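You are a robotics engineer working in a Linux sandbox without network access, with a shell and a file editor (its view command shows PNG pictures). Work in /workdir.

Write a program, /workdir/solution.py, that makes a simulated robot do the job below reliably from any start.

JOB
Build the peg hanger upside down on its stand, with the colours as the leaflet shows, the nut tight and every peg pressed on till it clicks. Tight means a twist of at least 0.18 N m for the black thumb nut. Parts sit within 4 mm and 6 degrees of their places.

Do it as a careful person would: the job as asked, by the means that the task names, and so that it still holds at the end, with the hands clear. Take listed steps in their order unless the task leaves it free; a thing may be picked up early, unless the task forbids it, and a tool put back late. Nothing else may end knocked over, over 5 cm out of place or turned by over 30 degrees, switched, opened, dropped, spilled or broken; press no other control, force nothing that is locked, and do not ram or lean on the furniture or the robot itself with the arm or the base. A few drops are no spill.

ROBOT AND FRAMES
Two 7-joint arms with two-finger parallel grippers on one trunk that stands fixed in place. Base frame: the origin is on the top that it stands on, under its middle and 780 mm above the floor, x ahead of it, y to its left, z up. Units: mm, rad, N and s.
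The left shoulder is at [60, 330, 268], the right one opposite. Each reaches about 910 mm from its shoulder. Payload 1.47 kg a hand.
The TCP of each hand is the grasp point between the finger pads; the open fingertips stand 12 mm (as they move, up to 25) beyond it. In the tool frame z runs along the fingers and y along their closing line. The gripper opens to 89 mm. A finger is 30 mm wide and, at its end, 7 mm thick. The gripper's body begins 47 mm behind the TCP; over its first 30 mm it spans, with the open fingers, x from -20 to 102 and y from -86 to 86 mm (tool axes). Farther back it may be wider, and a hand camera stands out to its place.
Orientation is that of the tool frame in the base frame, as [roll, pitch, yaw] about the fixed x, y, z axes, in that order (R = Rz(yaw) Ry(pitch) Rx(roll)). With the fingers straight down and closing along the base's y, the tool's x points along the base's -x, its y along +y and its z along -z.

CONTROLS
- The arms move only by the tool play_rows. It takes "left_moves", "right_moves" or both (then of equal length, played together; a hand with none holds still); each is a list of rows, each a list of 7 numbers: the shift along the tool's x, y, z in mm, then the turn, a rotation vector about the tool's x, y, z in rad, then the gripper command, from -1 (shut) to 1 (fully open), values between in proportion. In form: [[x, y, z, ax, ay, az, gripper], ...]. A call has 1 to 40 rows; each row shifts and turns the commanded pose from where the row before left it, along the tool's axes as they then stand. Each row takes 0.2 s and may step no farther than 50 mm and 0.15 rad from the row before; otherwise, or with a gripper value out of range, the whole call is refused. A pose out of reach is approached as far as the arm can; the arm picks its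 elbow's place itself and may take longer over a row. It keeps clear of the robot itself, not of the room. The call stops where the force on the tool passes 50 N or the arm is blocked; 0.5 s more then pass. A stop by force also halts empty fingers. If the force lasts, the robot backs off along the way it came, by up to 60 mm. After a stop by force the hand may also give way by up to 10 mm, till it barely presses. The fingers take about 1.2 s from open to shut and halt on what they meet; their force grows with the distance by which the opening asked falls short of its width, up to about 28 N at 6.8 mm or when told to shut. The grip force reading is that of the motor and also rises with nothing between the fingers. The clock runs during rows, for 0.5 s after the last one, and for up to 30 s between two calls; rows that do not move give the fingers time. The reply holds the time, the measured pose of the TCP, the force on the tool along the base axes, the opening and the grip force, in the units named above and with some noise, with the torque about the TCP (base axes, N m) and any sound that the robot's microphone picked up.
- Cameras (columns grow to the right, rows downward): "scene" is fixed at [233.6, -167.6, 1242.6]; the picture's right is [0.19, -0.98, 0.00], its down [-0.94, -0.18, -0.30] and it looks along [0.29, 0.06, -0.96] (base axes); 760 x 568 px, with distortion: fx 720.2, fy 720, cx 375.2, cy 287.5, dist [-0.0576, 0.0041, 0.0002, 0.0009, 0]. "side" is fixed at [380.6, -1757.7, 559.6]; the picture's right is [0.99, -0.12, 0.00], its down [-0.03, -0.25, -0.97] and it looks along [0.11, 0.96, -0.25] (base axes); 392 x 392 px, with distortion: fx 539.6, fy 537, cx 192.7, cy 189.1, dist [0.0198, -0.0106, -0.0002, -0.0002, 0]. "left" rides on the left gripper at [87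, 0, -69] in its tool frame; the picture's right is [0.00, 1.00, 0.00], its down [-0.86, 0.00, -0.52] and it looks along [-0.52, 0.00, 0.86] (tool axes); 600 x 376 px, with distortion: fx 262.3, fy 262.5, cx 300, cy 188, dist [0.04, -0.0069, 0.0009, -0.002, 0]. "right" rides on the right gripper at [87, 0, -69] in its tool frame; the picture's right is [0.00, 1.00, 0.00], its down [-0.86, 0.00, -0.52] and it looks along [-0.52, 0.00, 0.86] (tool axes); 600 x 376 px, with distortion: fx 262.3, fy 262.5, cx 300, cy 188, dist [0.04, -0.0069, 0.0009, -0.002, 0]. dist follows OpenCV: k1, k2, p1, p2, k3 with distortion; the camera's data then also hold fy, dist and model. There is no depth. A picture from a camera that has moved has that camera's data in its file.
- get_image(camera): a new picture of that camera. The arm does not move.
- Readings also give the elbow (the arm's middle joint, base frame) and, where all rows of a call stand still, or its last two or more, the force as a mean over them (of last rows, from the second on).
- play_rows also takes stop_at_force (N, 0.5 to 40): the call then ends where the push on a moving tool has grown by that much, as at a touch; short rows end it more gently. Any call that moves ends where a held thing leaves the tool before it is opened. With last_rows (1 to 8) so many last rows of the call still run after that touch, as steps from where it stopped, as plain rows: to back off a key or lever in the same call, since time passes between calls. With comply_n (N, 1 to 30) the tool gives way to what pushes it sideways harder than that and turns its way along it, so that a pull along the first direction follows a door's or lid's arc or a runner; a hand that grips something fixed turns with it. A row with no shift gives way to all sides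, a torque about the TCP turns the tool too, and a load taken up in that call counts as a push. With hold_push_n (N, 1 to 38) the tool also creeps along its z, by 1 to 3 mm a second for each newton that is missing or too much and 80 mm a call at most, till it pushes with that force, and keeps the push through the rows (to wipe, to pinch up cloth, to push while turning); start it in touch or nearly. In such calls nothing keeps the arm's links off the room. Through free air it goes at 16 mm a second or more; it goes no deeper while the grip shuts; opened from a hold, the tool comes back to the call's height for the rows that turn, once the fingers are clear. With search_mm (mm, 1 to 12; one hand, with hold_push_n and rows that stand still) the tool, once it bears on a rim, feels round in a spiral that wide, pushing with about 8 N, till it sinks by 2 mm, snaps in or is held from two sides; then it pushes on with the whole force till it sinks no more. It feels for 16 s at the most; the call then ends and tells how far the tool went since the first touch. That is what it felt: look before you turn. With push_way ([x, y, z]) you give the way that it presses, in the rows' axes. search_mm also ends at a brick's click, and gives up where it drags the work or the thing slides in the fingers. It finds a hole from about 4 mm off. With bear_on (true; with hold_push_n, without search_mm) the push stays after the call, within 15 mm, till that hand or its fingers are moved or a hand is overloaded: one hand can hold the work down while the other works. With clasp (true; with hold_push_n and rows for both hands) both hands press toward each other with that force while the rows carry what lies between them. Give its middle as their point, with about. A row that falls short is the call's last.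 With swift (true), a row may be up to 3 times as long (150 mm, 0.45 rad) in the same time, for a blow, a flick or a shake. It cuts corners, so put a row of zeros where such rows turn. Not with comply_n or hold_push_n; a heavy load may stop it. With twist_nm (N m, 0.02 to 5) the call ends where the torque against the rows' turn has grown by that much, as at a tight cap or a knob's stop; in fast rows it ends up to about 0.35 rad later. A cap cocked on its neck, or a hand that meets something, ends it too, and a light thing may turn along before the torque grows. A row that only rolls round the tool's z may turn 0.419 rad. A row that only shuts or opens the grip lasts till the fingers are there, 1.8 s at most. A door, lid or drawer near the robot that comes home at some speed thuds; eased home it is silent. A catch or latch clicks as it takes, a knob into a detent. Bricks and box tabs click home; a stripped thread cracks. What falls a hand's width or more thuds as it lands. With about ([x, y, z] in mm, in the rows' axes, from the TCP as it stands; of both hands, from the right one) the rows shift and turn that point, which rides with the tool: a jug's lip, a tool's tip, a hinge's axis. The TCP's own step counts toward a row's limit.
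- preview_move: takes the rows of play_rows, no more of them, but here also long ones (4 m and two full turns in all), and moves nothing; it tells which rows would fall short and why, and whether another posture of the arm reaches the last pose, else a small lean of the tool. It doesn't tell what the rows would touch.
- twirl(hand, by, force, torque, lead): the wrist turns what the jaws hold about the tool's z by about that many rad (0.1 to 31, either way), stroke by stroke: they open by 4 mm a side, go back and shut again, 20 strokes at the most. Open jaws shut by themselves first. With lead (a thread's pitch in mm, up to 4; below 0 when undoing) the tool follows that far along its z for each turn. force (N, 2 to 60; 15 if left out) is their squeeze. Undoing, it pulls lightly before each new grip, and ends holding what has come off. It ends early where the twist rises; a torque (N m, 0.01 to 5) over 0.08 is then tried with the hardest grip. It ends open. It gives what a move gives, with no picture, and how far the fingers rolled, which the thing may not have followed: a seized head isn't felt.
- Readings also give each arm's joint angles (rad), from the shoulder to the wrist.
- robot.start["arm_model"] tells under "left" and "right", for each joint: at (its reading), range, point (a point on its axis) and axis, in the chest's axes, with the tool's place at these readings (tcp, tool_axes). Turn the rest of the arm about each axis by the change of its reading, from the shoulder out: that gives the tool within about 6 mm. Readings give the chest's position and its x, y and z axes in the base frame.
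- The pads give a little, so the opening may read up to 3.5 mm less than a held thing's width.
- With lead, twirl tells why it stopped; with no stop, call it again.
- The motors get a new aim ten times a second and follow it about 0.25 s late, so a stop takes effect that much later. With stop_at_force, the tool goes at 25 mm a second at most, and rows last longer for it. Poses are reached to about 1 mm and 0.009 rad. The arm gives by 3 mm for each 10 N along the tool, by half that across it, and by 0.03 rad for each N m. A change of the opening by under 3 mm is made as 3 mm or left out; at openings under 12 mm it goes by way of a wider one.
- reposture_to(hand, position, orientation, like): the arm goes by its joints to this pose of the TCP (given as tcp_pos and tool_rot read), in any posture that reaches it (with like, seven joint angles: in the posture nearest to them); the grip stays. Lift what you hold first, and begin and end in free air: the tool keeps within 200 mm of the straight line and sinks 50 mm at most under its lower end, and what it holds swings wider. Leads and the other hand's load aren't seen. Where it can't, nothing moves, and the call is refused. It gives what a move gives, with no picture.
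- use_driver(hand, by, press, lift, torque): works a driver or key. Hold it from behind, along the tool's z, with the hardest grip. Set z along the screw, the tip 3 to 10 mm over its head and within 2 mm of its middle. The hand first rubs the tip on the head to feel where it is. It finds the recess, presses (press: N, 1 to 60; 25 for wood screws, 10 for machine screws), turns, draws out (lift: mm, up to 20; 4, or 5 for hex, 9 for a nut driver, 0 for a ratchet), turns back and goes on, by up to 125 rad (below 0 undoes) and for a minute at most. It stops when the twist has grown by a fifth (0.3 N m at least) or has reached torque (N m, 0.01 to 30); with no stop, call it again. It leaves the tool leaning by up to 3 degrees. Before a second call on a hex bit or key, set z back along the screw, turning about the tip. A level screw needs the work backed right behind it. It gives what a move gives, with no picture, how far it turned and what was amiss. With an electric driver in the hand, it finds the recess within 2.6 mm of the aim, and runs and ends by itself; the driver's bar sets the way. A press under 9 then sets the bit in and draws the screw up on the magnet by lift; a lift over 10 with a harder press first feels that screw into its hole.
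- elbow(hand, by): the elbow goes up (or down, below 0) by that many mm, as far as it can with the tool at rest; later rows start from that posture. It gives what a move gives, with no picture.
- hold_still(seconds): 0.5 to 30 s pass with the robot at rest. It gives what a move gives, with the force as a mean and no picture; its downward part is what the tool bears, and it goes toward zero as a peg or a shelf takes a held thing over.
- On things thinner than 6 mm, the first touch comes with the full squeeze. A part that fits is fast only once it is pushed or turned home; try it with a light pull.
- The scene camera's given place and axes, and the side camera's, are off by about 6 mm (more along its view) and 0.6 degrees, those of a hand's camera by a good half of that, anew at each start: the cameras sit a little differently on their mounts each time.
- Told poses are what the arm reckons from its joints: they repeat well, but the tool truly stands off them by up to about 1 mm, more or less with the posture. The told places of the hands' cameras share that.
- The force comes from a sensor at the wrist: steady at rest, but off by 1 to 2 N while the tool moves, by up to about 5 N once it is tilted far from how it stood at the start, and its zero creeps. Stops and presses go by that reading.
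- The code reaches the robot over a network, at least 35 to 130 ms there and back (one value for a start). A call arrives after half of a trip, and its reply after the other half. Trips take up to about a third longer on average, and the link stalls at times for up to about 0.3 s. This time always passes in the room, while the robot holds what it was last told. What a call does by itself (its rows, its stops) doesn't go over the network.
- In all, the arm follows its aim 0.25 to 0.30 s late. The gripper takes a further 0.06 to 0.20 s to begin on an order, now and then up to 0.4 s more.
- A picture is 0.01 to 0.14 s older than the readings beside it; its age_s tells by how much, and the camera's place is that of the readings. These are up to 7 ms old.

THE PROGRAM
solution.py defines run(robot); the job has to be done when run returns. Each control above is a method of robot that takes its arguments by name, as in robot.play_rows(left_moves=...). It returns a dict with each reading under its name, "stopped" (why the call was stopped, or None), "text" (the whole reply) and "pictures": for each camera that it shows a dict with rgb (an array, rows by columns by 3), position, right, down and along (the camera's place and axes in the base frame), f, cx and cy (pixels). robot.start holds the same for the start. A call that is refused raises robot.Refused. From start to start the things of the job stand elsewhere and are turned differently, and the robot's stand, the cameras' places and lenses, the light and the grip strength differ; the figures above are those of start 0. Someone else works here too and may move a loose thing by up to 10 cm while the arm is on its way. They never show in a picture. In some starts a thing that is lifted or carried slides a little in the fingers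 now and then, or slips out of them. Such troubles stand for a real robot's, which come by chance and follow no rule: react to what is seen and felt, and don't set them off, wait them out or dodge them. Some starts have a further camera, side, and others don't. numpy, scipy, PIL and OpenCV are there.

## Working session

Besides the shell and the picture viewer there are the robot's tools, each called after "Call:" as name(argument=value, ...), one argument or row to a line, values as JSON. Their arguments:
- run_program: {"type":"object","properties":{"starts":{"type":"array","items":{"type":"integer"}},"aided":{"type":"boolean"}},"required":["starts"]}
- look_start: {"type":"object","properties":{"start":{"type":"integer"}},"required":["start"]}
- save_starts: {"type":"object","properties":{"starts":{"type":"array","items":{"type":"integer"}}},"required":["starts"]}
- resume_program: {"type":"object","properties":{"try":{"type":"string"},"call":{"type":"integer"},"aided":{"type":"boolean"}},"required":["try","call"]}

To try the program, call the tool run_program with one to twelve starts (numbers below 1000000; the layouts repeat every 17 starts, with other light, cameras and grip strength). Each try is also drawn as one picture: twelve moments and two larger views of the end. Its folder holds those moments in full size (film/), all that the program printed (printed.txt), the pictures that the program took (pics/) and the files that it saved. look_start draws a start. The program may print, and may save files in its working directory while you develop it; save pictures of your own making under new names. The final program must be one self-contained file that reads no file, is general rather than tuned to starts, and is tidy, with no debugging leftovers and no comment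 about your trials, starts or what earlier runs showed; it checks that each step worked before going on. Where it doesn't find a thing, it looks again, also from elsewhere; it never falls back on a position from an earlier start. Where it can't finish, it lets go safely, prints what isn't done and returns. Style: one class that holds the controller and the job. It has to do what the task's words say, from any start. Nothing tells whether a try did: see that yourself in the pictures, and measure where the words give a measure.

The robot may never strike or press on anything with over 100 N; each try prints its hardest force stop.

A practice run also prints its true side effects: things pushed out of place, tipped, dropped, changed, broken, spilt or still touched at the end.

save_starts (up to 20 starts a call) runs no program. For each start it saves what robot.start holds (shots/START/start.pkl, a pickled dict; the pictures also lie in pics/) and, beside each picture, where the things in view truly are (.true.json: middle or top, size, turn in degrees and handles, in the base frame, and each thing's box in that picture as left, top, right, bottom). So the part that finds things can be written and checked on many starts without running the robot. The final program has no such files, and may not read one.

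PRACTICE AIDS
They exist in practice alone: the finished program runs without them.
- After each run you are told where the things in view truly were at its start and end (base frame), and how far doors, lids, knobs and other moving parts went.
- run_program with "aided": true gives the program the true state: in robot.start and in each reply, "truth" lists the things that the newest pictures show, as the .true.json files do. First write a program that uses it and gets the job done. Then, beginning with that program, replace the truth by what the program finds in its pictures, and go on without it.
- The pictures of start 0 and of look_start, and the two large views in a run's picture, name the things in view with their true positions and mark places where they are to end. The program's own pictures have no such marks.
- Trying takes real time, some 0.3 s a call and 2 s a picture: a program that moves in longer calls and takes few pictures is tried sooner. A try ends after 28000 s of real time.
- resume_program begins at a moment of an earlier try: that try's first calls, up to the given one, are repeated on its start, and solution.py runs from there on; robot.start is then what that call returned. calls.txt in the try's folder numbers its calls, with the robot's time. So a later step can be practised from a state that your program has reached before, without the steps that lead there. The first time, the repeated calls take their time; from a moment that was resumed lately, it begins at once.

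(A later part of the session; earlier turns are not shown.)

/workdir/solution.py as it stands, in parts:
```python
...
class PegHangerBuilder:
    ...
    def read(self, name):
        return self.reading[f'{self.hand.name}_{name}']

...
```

Call:
resume_program(
  try="038_start332",
  call=301,
  aided=true,
)

```text
start 332: the program ran to its end; ended at 1737 s after 461 calls; force stops 0; side effects: none; picture: runs/043_start332/film.png
truly, at the start (base frame, mm): grey hanger arm middle [410.0, -307.0, 19.0], turned 88.0 degrees; grey hanger arm middle [403.0, -131.0, 19.0], turned -63.0 degrees; grey hanger arm middle [247.0, -303.0, 19.0], turned -62.0 degrees; grey hanger arm middle [546.0, -200.0, 19.0], turned -156.0 degrees; green clamp disc middle [327.0, -204.0, 13.0], turned -30.0 degrees; black thumb nut middle [265.0, -245.0, 16.0], turned -135.0 degrees; yellow swivel peg middle [689.0, 32.0, 39.0], turned 45.0 degrees; yellow swivel peg middle [732.0, 74.0, 39.0], turned 44.0 degrees; yellow swivel peg middle [774.0, 117.0, 39.0], turned 45.0 degrees; yellow swivel peg middle [640.0, 82.0, 39.0], turned 45.0 degrees; blue swivel peg middle [682.0, 124.0, 39.0], turned 45.0 degrees; blue swivel peg middle [725.0, 166.0, 39.0], turned 44.0 degrees; blue swivel peg middle [590.0, 132.0, 39.0], turned 45.0 degrees; blue swivel peg middle [633.0, 174.0, 39.0], turned 45.0 degrees; red swivel peg middle [676.0, 216.0, 39.0], turned 45.0 degrees; leaflet middle [334.0, 101.0, 138.0], turned 48.0 degrees
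truly, at the end (base frame, mm): grey hanger arm middle [411.0, -40.0, 99.0], turned -180.0 degrees; grey hanger arm middle [490.0, -119.0, 99.0], turned -91.0 degrees; grey hanger arm middle [569.0, -40.0, 99.0], turned -1.0 degrees; grey hanger arm middle [491.0, 40.0, 99.0], turned 90.0 degrees; green clamp disc middle [491.0, -39.0, 105.0], turned -149.0 degrees; black thumb nut middle [490.0, -39.0, 115.0], turned 6.0 degrees; yellow swivel peg middle [416.0, -40.0, 131.0], turned 45.0 degrees; yellow swivel peg middle [490.0, -114.0, 131.0], turned -1.0 degrees; yellow swivel peg middle [564.0, -40.0, 131.0], turned -46.0 degrees; yellow swivel peg middle [491.0, 35.0, 131.0], turned 179.0 degrees; blue swivel peg middle [358.0, -40.0, 131.0], turned 90.0 degrees; blue swivel peg middle [622.0, -40.0, 131.0], turned -90.0 degrees; blue swivel peg middle [489.0, -172.0, 131.0], turned 133.0 degrees; blue swivel peg middle [491.0, 93.0, 131.0], turned -180.0 degrees; red swivel peg middle [490.0, -39.0, 154.0], turned 44.0 degrees; spray head middle [418.0, 593.0, 111.0], turned -73.0 degrees
The peg hanger is built.
calls 720 pics 84 time 1736.7 cpu 28
```

```bash
cd /workdir; ls; ls dev; ls runs | tail -5; grep -n -A25 "> swivel" runs/043_start332/trace.txt | cut -c1-220 | head -120
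```

```text
__pycache__
dev
pics
runs
shots
solution.py
start0
a_head.py
a_head_v10.py
a_head_v11.py
a_head_v3.py
a_head_v4.py
a_head_v5.py
a_head_v6.py
a_head_v7.py
a_head_v8.py
a_head_v9.py
b_see.py
b_see_v10.py
b_see_v11.py
b_see_v3.py
b_see_v4.py
b_see_v5.py
b_see_v6.py
b_see_v7.py
b_see_v8.py
b_see_v9.py
ba.py
base.py
build.sh
c_move.py
c_move_v10.py
c_move_v11.py
c_move_v3.py
c_move_v4.py
c_move_v5.py
c_move_v6.py
c_move_v7.py
c_move_v8.py
c_move_v9.py
cal_all.py
cams4.pkl
ch1.py
ch2.py
ch3.py
ch4.py
ch5.py
ch6.py
clr.py
colours.pkl
core.py
crops.py
d_job.py
d_job_v10.py
d_job_v11.py
d_job_v3.py
d_job_v4.py
d_job_v5.py
d_job_v6.py
d_job_v7.py
d_job_v8.py
d_job_v9.py
data.py
det.py
draw.py
e1.py
e10.py
e11.py
e12.py
e13.py
e14.py
e15.py
e16.py
e17.py
e18.py
e19.py
e2.py
e20.py
e21.py
e22.py
e23.py
e24.py
e25.py
e3.py
e4.py
e5.py
e6.py
e6b.py
e7.py
e8.py
e9.py
ed.py
elb.py
f1.py
f2.py
fix.pkl
fixglob.py
h1.py
h2.py
h3.py
h4.py
h5.py
h6.py
inhand.py
inpeg.py
kin.py
leaf.py
lie.pkl
lie.py
lie2.pkl
lie3.pkl
lie4.pkl
lie4.py
m1.py
m2.py
mk.py
mounts.pkl
n1.py
n2.py
o1.txt
o2.txt
off.py
p.sh
p_feel.py
p_flip.py
p_hub.py
p_nut.py
p_play.py
p_swivel.py
plan_test.py
r1.py
r2.py
r2_0.pkl
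r2_0.txt
r2_1.pkl
r2_1.txt
r3.py
r4.py
r5.py
r5_0.txt
r5_1.txt
rl.py
s1.py
s2.py
s3.py
s4.py
s5.py
s6.py
s7.py
s8.py
sm.py
t1.py
t10.py
t11.py
t2.py
t3.py
t6.py
t7.py
t8.py
t9.py
tr.sh
tw.py
tw2.py
util.py
v1.py
y_inject.py
yaws.py
z_debug.py
z_debug_v4.py
042_start1020
042_start1021
042_start1022
042_start1023
043_start332
58: > swivel yellowP(493.8 36.5 100.7 y177.2 t0.0)s0.99 call 316
59-    #317 play_ t850 l [492.4, 36.9, 226.1] F [-0.3, -0.1, -0.1] w 25.5 j 0.5 0.2 0.1 1.8 -0.0 1.1 0.6 
60-  = travel T(493.8 36.5 225.8 y-2.8 p0 r-0) -> True  pic 5 0.0s
61-    #318 play_ t851 l [492.6, 36.9, 216.8] F [0.2, -0.1, 0.4] w 25.5 j 0.5 0.2 0.1 1.8 -0.0 1.1 0.6 
62-    #319 play_ t854 l [492.3, 37.1, 179.2] F [-0.1, 0.0, 0.1] w 25.5 j 0.5 0.2 0.1 1.9 -0.0 1.0 0.6 
63-    #320 play_ t856 l [492.8, 36.4, 161.6] F [-0.1, 0.0, 0.4] w 25.5 j 0.5 0.2 0.1 1.9 -0.0 1.0 0.6 
64-    #321 play_ t857 l [492.8, 36.4, 161.6] F [-0.1, 0.0, 0.1] w 11.9 j 0.5 0.2 0.1 1.9 -0.0 1.0 0.6 
65-    #322 play_ t859 l [490.8, 35.8, 161.9] F [-0.5, 0.1, 0.5] w 12.2 j 0.5 0.2 0.1 1.9 -0.0 1.0 0.7 stopped in row 4 (left hand): the torque grew by the amount asked; the commanded pose is now the measured one
66-    #323 play_ t860 l [490.9, 35.8, 161.9] F [-0.1, -0.3, 0.0] w 24.1 j 0.5 0.2 0.1 1.9 -0.0 1.0 0.7 
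67-    #324 play_ t862 l [490.6, 36.0, 181.7] F [-0.1, -0.4, -0.1] w 24.1 j 0.5 0.2 0.1 1.9 -0.0 1.0 0.7 
68-    #325 play_ t863 l [491.3, 35.5, 236.8] F [0.0, 0.2, -0.3] w 24.1 j 0.5 0.2 0.1 1.8 -0.0 1.2 0.6 
69-  = release -> yellowP(491.4 35.7 101.0 y-177.9 t0.5)s0.99  pic 5 0.0s
70-  > inspect call 325
71-     #326 play_ t869 l [475.3, -54.1, 218.5] F [0.1, -0.2, 0.1] w 88.7 j 0.4 0.4 0.4 1.6 -0.1 1.2 -1.4 
72-   = travel T(476.3 -54.6 218.4 y-130.4 p0 r-0) -> True  pic 5 0.0s
73-     #328 play_ t875 l [503.8, -18.9, 218.2] F [0.1, 0.0, -0.1] w 88.7 j 0.7 0.3 -0.0 1.7 0.0 1.2 1.5 
74-   = travel T(505.1 -19.4 218.4 y49.6 p0 r-0) -> True  pic 6 0.0s
75-   = measure_hanger [. .] -> None fit(P(490.7 -37.0 88.9 y88.4 t0.0) 0.40 n328) fit(P(490.4 -38.5 88.9 y88.6 t0.0) 0.75 n623) pic 7 0.2s
76-   = sits armP(494.7 41.4 88.9 y86.3 t0.0)s1.01 -> False fit(P(494.2 41.5 89.0 y85.9 t0.0) 0.32 n51)TRUE [490.0, 41.0, 99.0] y91.0 t0 d[-4.7 -0.4  0.1] pic 7 0.1s
77-   = sits armP(410.7 -35.5 88.9 y177.4 t0.0)s1.02 -> True fit(P(410.7 -35.5 88.9 y177.4 t0.0) 0.75 n164)TRUE [411.0, -36.0, 99.0] y177.0 t0 d[ 0.3 -0.5  0.1] pic 7 0.0s
78-   = sits armP(488.0 -117.9 88.7 y-92.3 t0.0)s1.04 -> True fit(P(488.0 -117.9 88.7 y-92.3 t0.0) 0.97 n224)TRUE [488.0, -118.0, 99.0] y-92.0 t0 d[ 0.  -0.1  0.3] pic 7 0.0s
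79-   = sits armP(570.3 -40.3 88.8 y-1.5 t0.0)s1.03 -> True fit(P(570.3 -40.3 88.8 y-1.5 t0.0) 0.97 n210)TRUE [570.0, -41.0, 99.0] y-2.0 t0 d[-0.3 -0.7  0.2] pic 7 0.0s
80-   = sits discP(490.7 -38.2 100.9 y-74.7 t0.0)s1.03 -> True fit(P(490.7 -38.2 100.9 y-74.7 t0.0) 0.68 n67)TRUE [491.0, -38.0, 105.0] y-151.0 t0 d[0.3 0.2 0.1] pic 7 0.0s
81-   = sits nutP(490.4 -38.5 108.9 y43.6 t0.0)s1.06 -> True fit(P(490.4 -38.5 108.9 y43.6 t0.0) 0.97 n31)TRUE [490.0, -39.0, 115.0] y4.0 t0 d[-0.4 -0.5 -0.4] pic 7 0.0s
82-   = sits redP(490.6 -38.5 123.8 y43.8 t0.0)s0.90 -> True fit(P(490.6 -38.5 123.8 y43.8 t0.0) 1.00 n105)TRUE [490.0, -39.0, 154.0] y43.0 t0 d[-0.6 -0.5  0.2] pic 7 0.0s
83-   = sits yellowP(490.7 35.5 100.9 y-179.2 t0.0)s0.99 -> True fit(P(493.9 36.0 101.0 y-178.4 t0.0) 0.43 n39)TRUE [490.0, 36.0, 131.0] y-179.0 t0 d[-0.7  0.5  0.1] pic 7 0.0s
--
160: > swivel yellowP(415.5 -36.1 100.9 y42.1 t0.0)s1.02 call 364
161-    #365 play_ t950 l [413.3, -35.6, 226.6] F [0.2, -0.2, -0.4] w 25.5 j 1.0 0.1 -0.2 1.9 0.0 1.1 1.5 
162-  = travel T(415.5 -36.1 226.0 y42.1 p0 r-0) -> True  pic 14 0.0s
163-    #366 play_ t951 l [414.2, -36.0, 217.0] F [-0.2, 0.1, -0.2] w 25.5 j 1.0 0.1 -0.2 1.9 0.0 1.1 1.5 
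164-    #367 play_ t954 l [413.8, -35.5, 179.2] F [-0.2, 0.1, 0.2] w 25.5 j 1.0 0.2 -0.2 2.0 0.1 1.0 1.5 
165-    #368 play_ t956 l [414.4, -36.3, 162.1] F [-0.1, 0.0, 0.0] w 25.5 j 1.0 0.2 -0.2 2.0 0.1 1.0 1.5 
166-    #369 play_ t957 l [414.4, -36.3, 162.1] F [0.0, 0.3, 0.0] w 11.9 j 1.0 0.2 -0.2 2.0 0.1 1.0 1.5 
167-    #370 play_ t961 l [413.6, -33.0, 162.0] F [-4.4, 7.6, 3.6] w 18.0 j 0.9 0.2 -0.1 2.0 0.0 1.0 0.7 
168-    #371 play_ t964 l [413.7, -32.5, 162.2] F [0.1, -0.2, -0.1] w 23.5 j 0.9 0.2 -0.1 2.0 0.1 1.0 0.7 
169-    #372 play_ t965 l [414.2, -36.7, 182.3] F [0.0, 0.4, 0.2] w 23.5 j 0.9 0.2 -0.1 2.0 0.0 1.0 0.7 
170-    #373 play_ t967 l [414.5, -35.9, 237.0] F [-0.6, 0.3, 0.0] w 23.5 j 0.9 0.1 -0.1 1.9 0.0 1.2 0.7 
171-  = release -> yellowP(414.5 -33.1 100.8 y-2.5 t0.6)s1.02  pic 14 0.0s
172-  > inspect call 373
173-     #374 play_ t973 l [474.8, -53.9, 218.6] F [-0.4, 0.3, 0.2] w 88.7 j 0.7 0.3 0.1 1.6 -0.0 1.2 -1.5 
174-   = travel T(476.3 -54.6 218.4 y-130.4 p0 r-0) -> True  pic 14 0.0s
175-     #376 play_ t979 l [503.3, -18.2, 218.4] F [-0.2, 0.0, 0.1] w 88.7 j 1.0 0.3 -0.4 1.6 0.1 1.2 1.4 
176-   = travel T(505.1 -19.4 218.4 y49.6 p0 r-0) -> True  pic 15 0.0s
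177-   = measure_hanger [. .] -> None fit(P(490.7 -37.0 88.9 y89.7 t0.0) 0.50 n393) fit(P(490.1 -38.5 88.9 y90.1 t0.0) 0.75 n590) pic 16 0.2s
178-   = sits armP(487.6 41.5 88.8 y92.5 t0.0)s1.01 -> True fit(P(487.6 41.5 88.8 y92.5 t0.0) 0.66 n113)TRUE [487.0, 40.0, 99.0] y93.0 t0 d[-0.6 -1.5  0.2] pic 16 0.0s
179-   = sits armP(410.8 -33.6 88.9 y173.9 t0.0)s1.02 -> True fit(P(410.1 -36.8 88.9 y178.9 t0.0) 0.32 n54)TRUE [410.0, -34.0, 99.0] y174.0 t0 d[-0.8 -0.4  0.1] pic 16 0.1s
180-   = sits armP(489.3 -118.4 88.7 y-90.7 t0.0)s1.04 -> True fit(P(489.3 -118.4 88.7 y-90.7 t0.0) 0.97 n222)TRUE [489.0, -119.0, 99.0] y-91.0 t0 d[-0.3 -0.6  0.3] pic 16 0.0s
181-   = sits armP(569.8 -38.7 88.8 y0.0 t0.0)s1.03 -> True fit(P(569.8 -38.7 88.8 y0.0 t0.0) 0.95 n208)TRUE [569.0, -39.0, 99.0] y0.0 t0 d[-0.8 -0.3  0.2] pic 16 0.0s
182-   = sits discP(490.2 -38.5 100.9 y-73.3 t0.0)s1.03 -> True fit(P(490.2 -38.5 100.9 y-73.3 t0.0) 0.69 n67)TRUE [490.0, -39.0, 105.0] y-149.0 t0 d[-0.2 -0.5  0.1] pic 16 0.0s
183-   = sits nutP(490.1 -38.5 108.9 y45.0 t0.0)s1.06 -> True fit(P(490.1 -38.5 108.9 y45.0 t0.0) 0.91 n29)TRUE [489.0, -39.0, 115.0] y6.0 t0 d[-1.1 -0.5 -0.4] pic 16 0.0s
184-   = sits redP(490.0 -38.8 123.9 y44.9 t0.0)s0.90 -> True fit(P(490.0 -38.8 123.9 y44.9 t0.0) 1.00 n107)TRUE [489.0, -39.0, 154.0] y45.0 t0 d[-1.  -0.2  0.1] pic 16 0.0s
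185-   = sits yellowP(487.9 35.4 100.8 y-178.0 t0.0)s0.99 -> True fit(P(487.9 35.4 100.8 y-178.0 t0.0) 0.97 n89)TRUE [487.0, 35.0, 131.0] y-178.0 t0 d[-0.9 -0.4  0.2] pic 16 0.0s
--
264: > swivel yellowP(489.7 -113.3 100.6 y-1.0 t0.0)s0.98 call 410
265-    #411 play_ t1048 l [488.7, -112.3, 225.6] F [0.2, 0.1, -0.1] w 25.5 j 1.1 0.5 -0.4 1.3 0.2 1.3 0.7 
266-  = travel T(489.7 -113.3 225.7 y-1.0 p0 r-0) -> True  pic 23 0.0s
267-    #412 play_ t1049 l [488.3, -113.2, 216.3] F [-0.1, 0.3, -0.1] w 25.5 j 1.1 0.5 -0.4 1.4 0.2 1.3 0.7 
268-    #413 play_ t1052 l [488.1, -112.7, 179.5] F [-0.2, 0.3, 0.0] w 25.5 j 1.1 0.6 -0.3 1.4 0.2 1.2 0.7 
269-    #414 play_ t1054 l [488.8, -112.9, 161.9] F [-0.2, 0.4, 0.2] w 25.5 j 1.1 0.6 -0.3 1.5 0.2 1.1 0.7 
270-    #415 play_ t1055 l [488.8, -113.0, 161.9] F [0.0, 0.2, 0.2] w 11.9 j 1.1 0.6 -0.3 1.5 0.2 1.1 0.7 
271-    #416 play_ t1058 l [490.0, -113.5, 162.4] F [0.7, -2.8, 0.1] w 13.9 j 1.3 0.6 -0.6 1.5 0.4 1.2 2.1 
272-    #417 play_ t1060 l [489.2, -112.8, 162.5] F [0.1, -0.1, 0.2] w 23.5 j 1.3 0.6 -0.6 1.5 0.4 1.2 2.1 
273-    #418 play_ t1062 l [489.4, -113.2, 182.1] F [0.1, 0.0, -0.2] w 23.5 j 1.3 0.6 -0.6 1.4 0.4 1.2 2.1 
274-    #419 play_ t1063 l [488.7, -113.6, 236.6] F [0.2, 0.1, 0.0] w 23.5 j 1.2 0.6 -0.6 1.3 0.3 1.3 2.2 
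275-  = release -> yellowP(491.4 -114.2 101.1 y89.1 t0.2)s0.98  pic 23 0.0s
276-  > inspect call 419
277-     #420 play_ t1071 l [475.3, -55.2, 219.0] F [0.1, -0.2, 0.0] w 88.7 j 0.8 0.3 -0.1 1.6 0.0 1.2 -1.5 
278-   = travel T(476.3 -54.6 218.4 y-130.4 p0 r-0) -> True  pic 23 0.0s
279-     #422 play_ t1078 l [504.2, -18.9, 219.0] F [-0.2, 0.1, 0.3] w 88.7 j 1.1 0.4 -0.5 1.6 0.2 1.2 1.4 
280-   = travel T(505.1 -19.4 218.4 y49.6 p0 r-0) -> True  pic 24 0.0s
281-   = measure_hanger [. .] -> None fit(P(490.7 -37.0 88.9 y89.6 t0.0) 0.62 n449) fit(P(490.8 -38.3 88.9 y89.9 t0.0) 0.80 n572) pic 25 0.2s
282-   = sits armP(488.7 41.5 88.8 y92.3 t0.0)s1.01 -> True fit(P(488.7 41.5 88.8 y92.3 t0.0) 0.70 n118)TRUE [488.0, 41.0, 99.0] y92.0 t0 d[-0.7 -0.5  0.2] pic 25 0.0s
283-   = sits armP(411.2 -33.1 88.9 y174.8 t0.0)s1.02 -> True fit(P(411.2 -33.1 88.9 y174.8 t0.0) 0.74 n116)TRUE [411.0, -33.0, 99.0] y175.0 t0 d[-0.2  0.1  0.1] pic 25 0.0s
284-   = sits armP(489.8 -118.0 88.7 y-90.9 t0.0)s1.04 -> True fit(P(489.8 -118.0 88.7 y-90.9 t0.0) 0.91 n157)TRUE [490.0, -118.0, 99.0] y-91.0 t0 d[0.2 0.  0.3] pic 25 0.0s
285-   = sits armP(570.5 -38.3 88.8 y-0.3 t0.0)s1.03 -> True fit(P(570.5 -38.3 88.8 y-0.3 t0.0) 0.96 n214)TRUE [570.0, -38.0, 99.0] y0.0 t0 d[-0.5  0.3  0.2] pic 25 0.0s
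286-   = sits discP(490.9 -37.9 100.9 y-73.4 t0.0)s1.03 -> True fit(P(490.9 -37.9 100.9 y-73.4 t0.0) 0.68 n67)TRUE [491.0, -38.0, 105.0] y-150.0 t0 d[ 0.1 -0.1  0.1] pic 25 0.0s
287-   = sits nutP(490.6 -38.1 108.9 y44.8 t0.0)s1.06 -> True fit(P(490.6 -38.1 108.9 y44.8 t0.0) 0.97 n30)TRUE [490.0, -38.0, 115.0] y6.0 t0 d[-0.6  0.1 -0.4] pic 25 0.0s
288-   = sits redP(490.5 -38.1 123.9 y45.0 t0.0)s0.90 -> True fit(P(490.5 -38.1 123.9 y45.0 t0.0) 1.00 n105)TRUE [490.0, -38.0, 154.0] y44.0 t0 d[-0.5  0.1  0.1] pic 25 0.0s
289-   = sits yellowP(488.9 36.0 100.8 y-178.0 t0.0)s0.99 -> True fit(P(488.9 36.0 100.8 y-178.0 t0.0) 0.97 n88)TRUE [488.0, 36.0, 131.0] y-178.0 t0 d[-0.9  0.   0.2] pic 25 0.0s
--
370: > swivel yellowP(565.4 -37.9 100.7 y-46.1 t0.0)s1.02 call 456
371-    #457 play_ t1149 l [564.6, -37.6, 226.6] F [0.0, -0.1, 0.1] w 26.5 j 0.6 0.6 0.1 1.3 -0.0 1.3 -0.2 
372-  = travel T(565.4 -37.9 225.8 y-46.1 p0 r-0) -> True  pic 32 0.0s
373-    #458 play_ t1150 l [564.3, -37.0, 216.2] F [-0.2, 0.0, -0.2] w 26.5 j 0.6 0.6 0.1 1.3 -0.0 1.3 -0.2 
374-    #459 play_ t1153 l [564.3, -37.3, 179.2] F [-0.1, 0.5, 0.2] w 26.5 j 0.6 0.6 0.1 1.4 -0.0 1.2 -0.2 
375-    #460 play_ t1155 l [564.5, -37.2, 162.3] F [-0.1, 0.2, -0.1] w 26.5 j 0.6 0.6 0.1 1.4 -0.0 1.1 -0.2 
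376-    #461 play_ t1156 l [564.5, -37.3, 162.4] F [-0.6, -0.2, -0.3] w 11.9 j 0.6 0.6 0.1 1.4 -0.0 1.1 -0.2 
377-    #462 play_ t1158 l [564.5, -35.1, 162.3] F [-0.4, -0.2, -0.1] w 12.2 j 0.6 0.6 0.0 1.4 -0.0 1.1 -0.0 stopped in row 5 (left hand): the torque grew by the amount asked; the commanded pose is now the measured one
378-    #463 play_ t1159 l [564.7, -34.8, 162.2] F [-0.3, -0.2, -0.2] w 24.1 j 0.6 0.6 0.0 1.4 -0.0 1.1 -0.0 
379-    #464 play_ t1161 l [564.3, -34.4, 182.8] F [0.2, 0.4, 0.0] w 24.1 j 0.6 0.6 0.0 1.4 -0.0 1.2 -0.0 
380-    #465 play_ t1162 l [564.5, -35.2, 237.7] F [-0.3, 0.3, -0.3] w 24.1 j 0.6 0.5 0.0 1.3 -0.0 1.3 -0.0 
381-  = release -> yellowP(565.7 -35.3 100.6 y-39.1 t0.2)s1.02  pic 32 0.0s
382-  > inspect call 465
383-     #466 play_ t1167 l [475.2, -54.1, 219.2] F [-0.2, 0.1, -0.5] w 88.7 j 0.5 0.3 0.3 1.6 -0.1 1.2 -1.5 
384-   = travel T(476.3 -54.6 218.4 y-130.4 p0 r-0) -> True  pic 32 0.0s
385-     #468 play_ t1173 l [504.0, -18.9, 219.2] F [-0.5, 0.1, 0.2] w 88.7 j 0.7 0.3 -0.1 1.6 0.0 1.2 1.5 
386-   = travel T(505.1 -19.4 218.4 y49.6 p0 r-0) -> True  pic 33 0.0s
387-   = measure_hanger [. .] -> None fit(P(490.7 -37.0 88.9 y90.1 t0.0) 0.45 n301) fit(P(490.9 -39.6 88.9 y90.2 t0.0) 0.60 n399) pic 34 0.2s
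388-   = sits armP(488.4 40.2 88.8 y92.5 t0.0)s1.01 -> True fit(P(488.4 40.2 88.8 y92.5 t0.0) 0.70 n122)TRUE [488.0, 40.0, 99.0] y93.0 t0 d[-0.4 -0.2  0.2] pic 34 0.0s
389-   = sits armP(411.2 -34.7 89.0 y175.1 t0.0)s1.02 -> True fit(P(411.2 -34.7 89.0 y175.1 t0.0) 0.71 n113)TRUE [411.0, -35.0, 99.0] y175.0 t0 d[-0.2 -0.3  0. ] pic 34 0.0s
390-   = sits armP(490.1 -119.3 88.7 y-90.7 t0.0)s1.04 -> True fit(P(490.1 -119.3 88.7 y-90.7 t0.0) 0.92 n151)TRUE [490.0, -119.0, 99.0] y-91.0 t0 d[-0.1  0.3  0.3] pic 34 0.0s
391-   = sits armP(570.2 -34.9 88.9 y4.6 t0.0)s1.03 -> True fit(P(570.9 -39.0 88.9 y-0.7 t0.0) 0.26 n43)TRUE [570.0, -35.0, 99.0] y5.0 t0 d[-0.2 -0.1  0.1] pic 34 0.1s
392-   = sits discP(490.9 -39.0 100.9 y-73.1 t0.0)s1.03 -> True fit(P(490.9 -39.0 100.9 y-73.1 t0.0) 0.68 n67)TRUE [491.0, -39.0, 105.0] y-149.0 t0 d[0.1 0.  0.1] pic 34 0.0s
393-   = sits nutP(490.7 -39.3 108.9 y45.1 t0.0)s1.06 -> True fit(P(490.7 -39.3 108.9 y45.1 t0.0) 0.97 n30)TRUE [490.0, -39.0, 115.0] y6.0 t0 d[-0.7  0.3 -0.4] pic 34 0.0s
394-   = sits redP(490.5 -39.2 123.9 y44.7 t0.0)s0.90 -> True fit(P(490.5 -39.2 123.9 y44.7 t0.0) 1.00 n106)TRUE [490.0, -39.0, 154.0] y44.0 t0 d[-0.5  0.2  0.1] pic 34 0.0s
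395-   = sits yellowP(488.6 34.7 100.8 y-177.9 t0.0)s0.99 -> True fit(P(488.6 34.7 100.8 y-177.9 t0.0) 0.96 n87)TRUE [488.0, 35.0, 131.0] y-178.0 t0 d[-0.6  0.3  0.2] pic 34 0.0s
--
481: > swivel blueP(484.9 93.5 100.7 y-177.7 t0.0)s0.95 call 503
482-    #504 play_ t1251 l [482.9, 93.6, 225.4] F [0.1, 0.0, 0.1] w 25.5 j 0.5 0.1 -0.0 2.0 0.0 1.1 0.5 
483-  = travel T(484.9 93.5 225.8 y2.3 p0 r-0) -> True  pic 41 0.0s
484-    #505 play_ t1252 l [483.7, 94.4, 216.3] F [0.1, 0.1, -0.2] w 25.5 j 0.5 0.1 -0.0 2.0 0.0 1.1 0.6 
485-    #506 play_ t1255 l [483.4, 93.5, 179.0] F [-0.1, 0.4, 0.3] w 25.5 j 0.5 0.1 -0.0 2.1 0.0 1.0 0.5 
486-    #507 play_ t1257 l [483.6, 93.5, 161.7] F [0.1, 0.1, -0.2] w 25.5 j 0.5 0.1 -0.0 2.1 0.0 0.9 0.6 
487-    #508 play_ t1258 l [483.6, 93.5, 161.8] F [0.2, 0.3, 0.4] w 11.9 j 0.5 0.1 -0.0 2.1 0.0 0.9 0.6 
488-    #509 play_ t1262 l [484.1, 96.4, 162.3] F [-0.4, 4.8, 0.5] w 13.9 j 0.6 0.1 -0.1 2.1 0.0 0.9 2.1 
489-    #510 play_ t1263 l [484.1, 96.6, 162.2] F [-0.1, 0.3, -0.1] w 23.5 j 0.6 0.1 -0.1 2.1 0.0 0.9 2.1 
490-    #511 play_ t1265 l [483.4, 93.5, 182.5] F [0.1, 0.0, -0.1] w 23.5 j 0.6 0.1 -0.1 2.1 0.0 1.0 2.1 
491-    #512 play_ t1267 l [484.3, 94.3, 237.5] F [-0.2, 0.4, -0.2] w 23.5 j 0.6 0.0 -0.1 2.0 0.0 1.1 2.1 
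492-  = release -> blueP(485.1 95.9 101.2 y-87.3 t0.3)s0.95  pic 41 0.0s
```

```bash
cd /workdir/dev; cp d_job.py d_job_swivel.py; cp d_job_v11.py d_job.py; for f in a_head b_see c_move d_job; do diff -q $f.py ${f}_v11.py; done; cat build.sh; ./build.sh final; cd ..; wc -l solution.py; python -c "import ast;ast.parse(open('solution.py').read())"; grep -n -i "open(\|truth\|debug\|pickle\|imwrite\|np.save\|start 0\|trial" solution.py
```

```text
#!/bin/bash
cd /workdir/dev; cat a_head.py b_see.py c_move.py d_job.py > ../solution.py
[ "$1" = final ] || cat z_debug.py >> ../solution.py
[ "$1" = inject ] && { echo "_SEED=${2:-0}"; cat y_inject.py; } >> ../solution.py
python -m py_compile ../solution.py && wc -l ../solution.py
1721 ../solution.py
1721 solution.py
```

```bash
cd /workdir; sed -n 1,420p solution.py
```

```text
"""Builds the peg hanger upside down on its stand, with one hand and its camera at a time.

Poses are 4 x 4 matrices in the base frame; lengths are in mm, angles in rad, forces in N.
Each part is a few convex shapes whose outlines are fitted to the edges in the pictures,
and a few boxes that keep the hand clear of it.
"""
import contextlib
import heapq
import itertools
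from types import SimpleNamespace

import cv2
import numpy as np
from scipy.spatial.transform import Rotation

X, Y, Z = np.eye(3)
DEGREE = np.pi / 180
QUARTER = np.pi / 2
inverse, norm = np.linalg.inv, np.linalg.norm


def frame(position=(0, 0, 0), turn=(0, 0, 0)):
    """A pose from a position and a rotation vector."""
    pose = np.eye(4)
    pose[:3, :3] = cv2.Rodrigues(np.array(turn, float))[0]
    pose[:3, 3] = position
    return pose


def spin(angle):
    return frame(turn=angle * Z)


def shifted(pose, shift):
    return frame(shift) @ pose


def carry(pose, points):
    return np.asarray(points, float) @ pose[:3, :3].T + pose[:3, 3]


def turn_of(pose):
    return Rotation.from_matrix(pose[:3, :3]).as_rotvec()


def apart(first, second):
    return norm(first[:3, 3] - second[:3, 3])


def unit(vectors):
    return vectors / (norm(vectors, axis=-1, keepdims=True) + 1e-12)


def ramp(value, low, high):
    return np.clip((value - low) / (high - low), 0, 1)


def heading(vector):
    return np.arctan2(vector[1], vector[0])


def wrap(angle, period=2 * np.pi):
    return (angle + period / 2) % period - period / 2


def pointing_down(yaw, lean=(0, 0, 0)):
    """A tool with its x toward yaw, leaning by a rotation vector in its own axes."""
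    return spin(yaw) @ frame(turn=np.pi * X) @ frame(turn=lean)


def yaw_and_lean(tool):
    lean = -unit(np.cross(Z, -tool[2, :3])) * np.arccos(np.clip(-tool[2, 2], -1, 1))
    return heading((tool @ frame(turn=-lean))[:, 0]), lean


def lies(pose):
    """Whether a part lies on its side."""
    return abs(pose[2, 2]) < 0.6


def propped(pose):
    """Whether a part leans on something."""
    return abs(pose[2, :3]).max() < np.cos(5 * DEGREE)


def backed(tool, distance, rise=0.0):
    return shifted(tool @ frame(-distance * Z), rise * Z)


def steps_through(poses, step, turn_step=0.14):
    """Closely spaced poses on straight lines from the first pose through the others."""
    steps = list(poses[:1])
    for start, end in zip(poses, poses[1:]):
        change = inverse(start) @ end
        count = int(max(apart(start, end) / step, norm(turn_of(change)) / turn_step)) + 1
        steps += [start @ frame(k / count * change[:3, 3], k / count * turn_of(change)) for k in range(1, count + 1)]
    return steps


def rows_through(poses, opening, step=45.0, turn_step=0.14):
    steps = steps_through(poses, step, turn_step)
    changes = [inverse(start) @ end for start, end in zip(steps, steps[1:])]
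    return np.round([[*change[:3, 3], *turn_of(change), 2 * opening / FULL_OPENING - 1] for change in changes],
                    6).tolist()


def without(things, thing):
    return [other for other in things if other is not thing]


def cheapest(options, *extras):
    """The option with the least cost, and that cost; an extra cost is worked out only where it matters."""
    queue = sorted((option.cost, index, 0) for index, option in enumerate(options))
    while queue and queue[0][0] < np.inf:
        cost, index, stage = heapq.heappop(queue)
        if stage == len(extras):
            return options[index], cost
        heapq.heappush(queue, (cost + extras[stage](options[index]), index, stage + 1))
    return None, np.inf


def block(xs, ys, zs, yaw=0.0):
    """The corners of a box."""
    return carry(spin(yaw), list(itertools.product(xs, ys, zs)))


def drum(radius, zs, x=0.0, y=0.0):
    """Points on the rims of an upright cylinder."""
    angles = np.linspace(0, 2 * np.pi, 48, endpoint=False)
    return np.array([(x + radius * np.cos(a), y + radius * np.sin(a), z) for z in zs for a in angles])


def drum_blocks(radius, zs):
    return [block((-radius, radius), (-0.42 * radius, 0.42 * radius), zs, k * QUARTER / 2) for k in range(4)]


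def solids(blocks):
    """Boxes as their centres, unit axes and half sizes."""
    corners = np.reshape(blocks, (-1, 8, 3))
    edges = corners[:, [4, 2, 1]] - corners[:, :1]
    return corners.mean(1), unit(edges), norm(edges, axis=2) / 2


def gap(first, second):
    """A lower bound of the distance between two sets of boxes, below 0 where they overlap."""
    (centre_a, axes_a, half_a), (centre_b, axes_b, half_b) = solids(first), solids(second)
    near = norm(centre_a[:, None] - centre_b, axis=2) - norm(half_a, axis=1)[:, None] - norm(half_b, axis=1)
    a, b = np.nonzero(near < 50)
    crossed = np.cross(axes_a[a, :, None], axes_b[b, None]).reshape(-1, 9, 3)
    ways = np.concatenate([axes_a[a], axes_b[b], unit(crossed + 1e-6 * axes_a[a, :1])], axis=1)
    spans = np.concatenate([axes_a[a] * half_a[a, :, None], axes_b[b] * half_b[b, :, None]], axis=1)
    between = abs(ways @ (centre_b[b] - centre_a[a])[..., None])[..., 0]
    return (between - abs(ways @ spans.transpose(0, 2, 1)).sum(2)).max(1).min(initial=50.0)


def hidden(eye, points, blocks, margin=1.5):
    """Which points lie behind one of the boxes, seen from the eye."""
    result, rays = np.zeros(len(points), bool), (points - eye).T
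    for centre, axes, half in zip(*solids(blocks)):
        start, way = (axes @ (eye - centre))[:, None], axes @ rays + 1e-9
        first, second = ((side * (half[:, None] + margin) - start) / way for side in (-1, 1))
        enter, leave = np.minimum(first, second).max(0), np.maximum(first, second).min(0)
        result |= (enter < leave) & (enter < 1) & (leave > 0)
    return result


def fingertip(opening):
    """How far the fingers stand beyond the TCP."""
    return np.interp(opening, (0, 14, 26, 40, 60, 66, 89), (24.3, 25.2, 25.0, 24.2, 21.2, 19.5, 12.2))


def finger_blocks(opening, tip=None):
    tip, inner = tip or fingertip(opening), opening / 2
    knuckle = np.interp(opening, (0, 26, 40, 66, 89), (50, 61, 67, 76, 83))
    back = np.interp(opening, (0, 26, 40, 66, 89), (38, 43, 48, 56, 66))
    root = fingertip(opening)
    return [block(xs, (side * inner, side * outer), zs) for side in (-1, 1) for xs, outer, zs in (
        ((-15, 15), inner + 7, (root - 11, tip)),
        ((-15, 15), inner + 13, (root - 38, tip - 11)),
        ((-15, 15), inner + 18, (-80, tip - 36)),
        ((-9, 9), (inner + 22 + knuckle) / 2, (-80, root - 48)),
        ((-9, 9), knuckle, (-120, 12 - back)))]


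def greyness(red, blue, far, near):
    return ramp(np.hypot(red + 0.17, blue - 0.33), far, near)


def or_glaring(plain, washed_out, brightness):
    """A colour counts also where the lamp's glare has made it pale."""
    return np.minimum(plain + washed_out * ramp(brightness, -0.1, 0.1), 1)


def share_of_peak(values):
    return values / (values.max(1, keepdims=True) + 0.03)


# How much a pixel belongs to a colour, from its log ratios red/green and blue/green and its
# log brightness, each taken against the board's wood. The last three compare along a line.
COLOURS = {
    'wood': lambda r, b, v: ramp(np.hypot(r, 0.7 * b), 0.16, 0.07),
    'green': lambda r, b, v: ramp(-r - 0.7 * np.maximum(b, 0), 0.1, 0.5),
    'yellow': lambda r, b, v: or_glaring(ramp(-b, 0.1, 0.5), ramp(np.hypot(r + 0.16, 0.45 * b + 0.04), 0.14, 0.07), v),
    'blue': lambda r, b, v: or_glaring(ramp(b, 0.42, 0.65), ramp(b - r, 0.58, 0.7), v - 0.05),
    'red': lambda r, b, v: or_glaring(ramp(r, 0.4, 0.7), ramp(r, 0.03, 0.13) * ramp(b, 0.13, 0.25), v + 0.38),
    'brown': lambda r, b, v: ramp(4 * r - 0.6 * v, 0.1, 1.0),
    'pale': lambda r, b, v: ramp(v + np.minimum(r, 0), -0.4, 0.3),
    'paper': lambda r, b, v: ramp(np.hypot(r + 0.12, b - 0.23), 0.2, 0.07) * ramp(v, -0.6, -0.2),
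    'grey': lambda r, b, v: greyness(r, b, 0.34, 0.06),
    'plain grey': lambda r, b, v: greyness(r, b, 0.18, 0.07) * ramp(v, -0.9, -0.55),
    'black': lambda r, b, v: np.maximum(greyness(r, b, 0.2, 0.04), ramp(v, -0.8, -1.4)),
    'lit grey': lambda r, b, v: share_of_peak(greyness(r, b, 0.34, 0.06) * np.exp(v)),
    'light': lambda r, b, v: ramp(v - v.max(1, keepdims=True), -0.5, 0),
    'dark': lambda r, b, v: ramp(v - v.min(1, keepdims=True), 0.7, 0),
}

# The hand's body, its rear box, the camera with its strut, and the wrist, in the tool frame.
HAND = [block((-23, 31), (-51, 51), (-150, -45)), block((-58, 0), (-21, 21), (-150, -80)),
        block((72, 110), (-14, 14), (-150, -62)), block((0, 80), (-14, 14), (-150, -88)),
        block((-45, 45), (-45, 45), (-300, -120))]
# The arm's span to its wrist; the wrist lies this far behind the TCP and this far aside.
ARM_SPAN, WRIST_BEHIND, WRIST_ASIDE = 632, 247, 76
# The arm's two links, and the forearm's housing, whose axis rises over the line from the wrist to the elbow.
UPPER_ARM, LOWER_ARM, FOREARM_KINK = 298, 351, 12.7 * DEGREE
FOREARM = drum_blocks(80, (-20, 190))
# Where the hands wait, counted from their shoulders.
REST = {'left': (480, 70, 140), 'right': (440, -200, 140)}
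CROSSING_HEIGHTS = (150, 185, 220, 255, 290, 340)
FULL_OPENING, HOVER, LOOKOUT, SEATED, PRESS_LIMIT = 89, 65, 60, 2.6, 39
# The share of a part's outline that the pictures have to confirm.
LEAST_SCORE = 0.62
# The twist, in N m, that the nut is run down with, and the twist that it then has to bear.
NUT_TORQUE, PROOF_TORQUE = 0.25, 0.22
# Where a part is tried on its seat, one try after the other.
NUDGES = [(0, 0), (0, 0.8), (0, -0.8), (1.2, 0), (-1.2, 0), (0, 1.7), (0, -1.7), (2.4, 0), (-2.4, 0)]
PITCHES = np.radians([0, 10, -10, 20, -20, 28, -30, 34, 40, 46, 55])
STEEP = np.cos(57 * DEGREE)
# How much wider than the part the fingers open, how much higher and farther aside they stay, and what that costs.
FINGER_SETTINGS = ((14, 0, 0, 0), (7, 0, 0, 8), (7, 3, 0, 16), (7, 5, 0, 24), (7, 2, 7, 28), (7, 2, -7, 28))

# The stand's frame lies in the middle of the hub's plate, with its x along the board.
STAND_HEIGHT, BOARD_THICKNESS = 80, 9
BOARD_X, BOARD_Y = (-370, 370), (-180, 140)
STAND = [block((-40, 40), (-40, 40), (-STAND_HEIGHT, -8))] + [
    block((108, 128), (-14, 14), (-STAND_HEIGHT, 0), (k + 0.5) * QUARTER) for k in range(4)]
STAND_OUTLINES = [(shape, 'brown') for shape in STAND] + [
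    (drum(2.4, (-5, -2), 35.8 * np.cos(a), 35.8 * np.sin(a)), 'pale')
    for a in np.radians([22.5, -22.5, 90, -90, 157.5, -157.5])]
# Points on the board, and in a band round it.
BOARD_FIELD = np.array([(x, y, -STAND_HEIGHT) for x in range(*BOARD_X, 10) for y in range(*BOARD_Y, 10)]) + (5, 5, 0)
BOARD_BORDER = np.array([
    (x, y, -STAND_HEIGHT) for x in range(BOARD_X[0] - 35, BOARD_X[1] + 36, 10)
    for y in range(BOARD_Y[0] - 35, BOARD_Y[1] + 36, 10)
    if not (BOARD_X[0] < x < BOARD_X[1] and BOARD_Y[0] < y < BOARD_Y[1])])
GROUND = [block(BOARD_X, BOARD_Y, (-30, 0)), block((-900, 900), (-900, 900), (-60, -BOARD_THICKNESS))]

# Camera places: x, y, height, and the tool's yaw and pitch in degrees. Those round the stand have their x
# pointing away from the shoulder.
BOARD_VIEWS = [(-200, -40, 320, 0, 10), (200, -20, 300, 0, 25), (-330, -60, 320, -150, 0)]
STAND_VIEWS = [(-40, -60, 320, 0, 10), (-110, 20, 310, 90, 15), (60, -90, 310, -90, 15), (-70, -20, 205, -140, 0),
               (0, -70, 205, -90, 0), (10, -50, 205, 0, 0), (-30, 0, 240, 0, 30), (-10, 70, 205, 90, 0)]
HANGER_VIEWS = [(0, -110, 280, -90, 0), (0, 110, 280, 90, 0), (110, 0, 280, 0, 0), (-90, 40, 280, 140, 0)]
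# The spots that a lost part is looked for from, and the yaws and pitches that the tool may take there.
SEARCH_SPOTS = [(x, y, 0) for x in (-360, -180, 0, 180, 360) for y in (-150, 50)]
SEARCH_HEIGHT, SEARCH_ATTITUDES = 270, [(0, 25), (0, 35), (90, 20), (-90, 20), (0, 10)]

# The hub's frame has its x toward a pin. Heights are those of a part's underside over the plate.
PIN_RADIUS, ARM_HOLE, ARM_STUDS = 21, -59, (-5, 53)
# How far the hub can turn either way in the stand, how far an arm may point off its aim, and how much of a
# swing is lost in the give of the hand and the peg.
HUB_PLAY, SKEW_LIMIT, BACKLASH = 2 * DEGREE, 0.9 * DEGREE, 0.35 * DEGREE
DISC_HEIGHT, NUT_HEIGHT, THREAD_START, STEM_HEIGHT, STUD_HEIGHT, THREAD_PITCH = 12, 20, 28, 35, 8, 1.25
ARM_SEATS = [spin(k * QUARTER) @ frame((PIN_RADIUS - ARM_HOLE) * X) for k in range(4)]
HUB = drum_blocks(32, (-8, 5)) + [block((-4, 4), (-4, 4), (0, STEM_HEIGHT + STUD_HEIGHT))]
HUB_RIM = [(drum(32, (-8, 0)), 'green')]
HUB_OUTLINES = HUB_RIM + [(block((18.5, 29.8), (8 * side, 10 * side), (4.2, 4.21), k * QUARTER), 'light')
                          for k in range(4) for side in (-1, 1)]

# The leaflet's frame lies in the middle of its foot, with its y up the sheet.
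LEAFLET_WIDTH, LEAFLET_LENGTH, LEAFLET_SLOPE = 420, 297, 58.4 * DEGREE
SHEET = block((-LEAFLET_WIDTH / 2, LEAFLET_WIDTH / 2), (0, LEAFLET_LENGTH), (-3, 0))
LEAFLET_PROP = carry(frame(turn=-LEAFLET_SLOPE * X), block((-210, 210), (165, 260), (0, 260)))
# How far up the sheet the finished hanger is drawn, and the hues of its red, yellow and blue pegs.
DRAWING_Y, INK_HUES = 56, np.radians([0, -62, 118])

ARM_BODY = block((-67.5, 67.5), (-7, 7), (0, 12))
# An arm that is set down on a long edge with this much heel falls onto its underside.
HEEL = 40 * DEGREE

PEG_COLOURS = ('red', 'yellow', 'blue')
PEG_SHAPE = np.vstack([drum(5.3, (0,))] + [block((-half, half), (-6, 6), (z,))
                                           for half, z in ((7.5, 12), (6.5, 50), (3, 60))])
PEG_PIN = block((-3, 3), (-3, 3), (0, 8))
# A lying peg looks much the same on its other side, and end for end.
END_FOR_END = frame(60 * Z, np.pi * X)
PEG_TWINS = [end @ spin(roll) for end in (np.eye(4), END_FOR_END) for roll in (0, QUARTER)]
DIAMETERS = [spin(k * 15 * DEGREE)[:3, 0] for k in range(12)]
UPRIGHT = [np.eye(4)]


def tipped(angle, directions):
    return [spin(2 * np.pi * k / directions) @ frame(turn=angle * DEGREE * Y) for k in range(directions)]


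# A part's frame lies in the middle of its underside. Entry is how high over its seat it may first touch.
# A look is the heights where its colour is looked for, a footprint of half length, half width and corner
# radius, and the attitudes that it may have there. A handle is a point, the closing line, the width
# there, how far the pads may reach beyond the point, and a cost.
PARTS = {
    'arm': SimpleNamespace(
        height=12, entry=9, colour='plain grey', turning=(0.1, 0.2, 0.1),
        looks=[((10,), (67.5, 7, 0), UPRIGHT),
               ((10,), (67.5, 7, 0), [frame(turn=roll * DEGREE * X) for roll in (30, -30, 90, -90)])],
        handles=[((x, 0, 6), Y, 14, 9, abs(x + 15) / 2) for x in (-50, -38, -26, -15, -4, 8, 20, 35, 50)]
        + [((ARM_STUDS[0], 0, 17), line, 4.5, 3.5, 90) for line in DIAMETERS],
        blocks=[ARM_BODY] + [block((x - 2.3, x + 2.3), (-2.3, 2.3), (12, 20)) for x in ARM_STUDS],
        rough=[(ARM_BODY, 'grey')],
        fine=[(block((-67.05, 67.05), (-6.55, 6.55), (12, 12.01)), 'lit grey'), (drum(3, (12,), ARM_HOLE), 'dark')]
        + [(drum(2.2, (12, 18), x), 'dark') for x in ARM_STUDS]),
    'disc': SimpleNamespace(
        height=8, entry=STEM_HEIGHT + STUD_HEIGHT - DISC_HEIGHT, colour='green', turning=(0.2, 0.2, 0),
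        looks=[((6,), (28, 28, 28), UPRIGHT), ((12,), (26, 26, 26), tipped(25, 4))],
        handles=[(4 * Z, line, 55, 9, 0) for line in DIAMETERS], blocks=drum_blocks(28, (0, 8)),
        rough=[(drum(27.8, (0, 8)), 'green')], fine=[(drum(27.8, (0, 8)), 'green'), (drum(5.2, (8,)), None)]),
    'nut': SimpleNamespace(
        height=13, entry=STEM_HEIGHT + STUD_HEIGHT - THREAD_START, colour='black', turning=(0.2, 0.2, 0),
        looks=[((8,), (14, 14, 14), UPRIGHT), ((14,), (12, 12, 12), tipped(40, 6) + tipped(90, 6))],
        handles=[(6.5 * Z, line, 28, 14, 0) for line in DIAMETERS], blocks=drum_blocks(14, (0, 13)),
        rough=[(drum(14, (0, 13)), 'black')], fine=[(drum(14, (0, 13)), 'black'), (drum(4.2, (13,)), 'dark')]),
    **{colour: SimpleNamespace(
        height=60, entry=STUD_HEIGHT, colour=colour, turning=(0.2, 0.2, 0.3),
        looks=[((12, 30, 48), (7, 7, 7), UPRIGHT), ((8,), (30, 7, 4), tipped(90, 1))],
        handles=[(46 * Z, Y, 12, 46, 0), (42 * Z, X, 14, 42, 60), (30 * Z, Z, 60, 9, 90), (8 * Z, Y, 12, 6, 150),
                 (8 * Z, X, 14, 6, 150)],
        blocks=[block((-7.5, 7.5), (-6.5, 6.5), (0, 60))],
        rough=[(PEG_SHAPE, colour)], fine=[(PEG_SHAPE, colour)]) for colour in PEG_COLOURS},
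}
ARM_ON_ITS_SIDE = SimpleNamespace(**{
    **vars(PARTS['arm']), 'handles': [((x, 0, 6), Z, 12, -2.5, abs(x) / 2) for x in (-52, -38, -26, 17, 24, 31)],
    'fine': [(ARM_BODY, 'grey')] + [(drum(2.2, (13, 19.5), x), 'grey') for x in ARM_STUDS]})


def model_of(name, pose):
    return ARM_ON_ITS_SIDE if name == 'arm' and lies(pose) else PARTS[name]


class PegHangerBuilder:
    def __init__(self, robot):
        self.robot, self.reading = robot, robot.start
        self.left, self.right = self.new_hand('left', 1), self.new_hand('right', -1)
        self.hand = self.left
        self.aim, self.opening = self.tool, self.width
        self.wood = {}
        self.stand = self.hub = self.leaflet = self.held = None
        self.loose, self.built, self.pins, self.failed_poses, self.mirages = [], [], [], [], []
        self.needed = {'arm': len(ARM_SEATS), 'disc': 1, 'nut': 1}
        self.tight = self.straight = self.doubt = False
        self.heard = ''

    def new_hand(self, name, side):
        """What is known of a hand. Its offset makes the poses that it tells agree with the other hand's."""
        start = self.robot.start
        hand = SimpleNamespace(name=name, side=side, offset=np.eye(4), mount_error=np.eye(4),
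                               shoulder=np.add(start['arm_model'][name]['point'][0], start['chest position']))
        hand.camera = inverse(self.pose_of(hand)) @ self.told_pose(start['pictures'][name])
        return hand

    def pose_of(self, hand):
        turn = Rotation.from_euler('xyz', self.reading[f'{hand.name}_tool_rot']).as_rotvec()
        return hand.offset @ frame(self.reading[f'{hand.name}_tcp_pos'], turn)

    def read(self, name):
        return self.reading[f'{self.hand.name}_{name}']

    @property
    def tool(self):
        return self.pose_of(self.hand)

    @property
    def width(self):
        return self.read('grip_width')

    @property
    def force(self):
        return np.array(self.read('ft_force'), float)

    @property
    def clicked(self):
        return 'snap' in self.heard

    @property
    def board(self):
        return self.stand @ frame(-STAND_HEIGHT * Z)

    # Pictures

    @staticmethod
    def told_pose(picture):
        pose = frame(picture['position'])
        left, _, right = np.linalg.svd(np.array([picture[axis] for axis in ('right', 'down', 'along')]).T)
        pose[:3, :3] = left @ right
        return pose

    def take_view(self, overhead=False):
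        """A new picture by the working hand or the scene camera, with its colours measured against the wood."""
        camera = 'scene' if overhead else self.hand.name
        picture = self.robot.get_image(camera=camera)['pictures'][camera]
        rgb = np.asarray(picture['rgb'], np.float32)
        red, green, blue = cv2.split(np.log(cv2.GaussianBlur(rgb, (0, 0), 0.7) + 8))
        view = SimpleNamespace(
            pose=self.told_pose(picture), hand=None, fingers=[],
            rgb=rgb, tone=cv2.merge([red - green, blue - green, green]),
            focus=np.array([picture['f'], picture.get('fy', picture['f'])]),
            centre=np.array([picture['cx'], picture['cy']]), lens=picture.get('dist', (0, 0, 0, 0)))
        if not overhead:
            view.hand, view.pose = self.hand, self.hand.offset @ view.pose
            view.tool = view.pose @ inverse(self.hand.camera)
            view.fingers = list(carry(view.tool, finger_blocks(self.width)))
        if camera not in self.wood and self.stand is not None:
            tones = self.tones_at(view, carry(self.stand, BOARD_FIELD))
```

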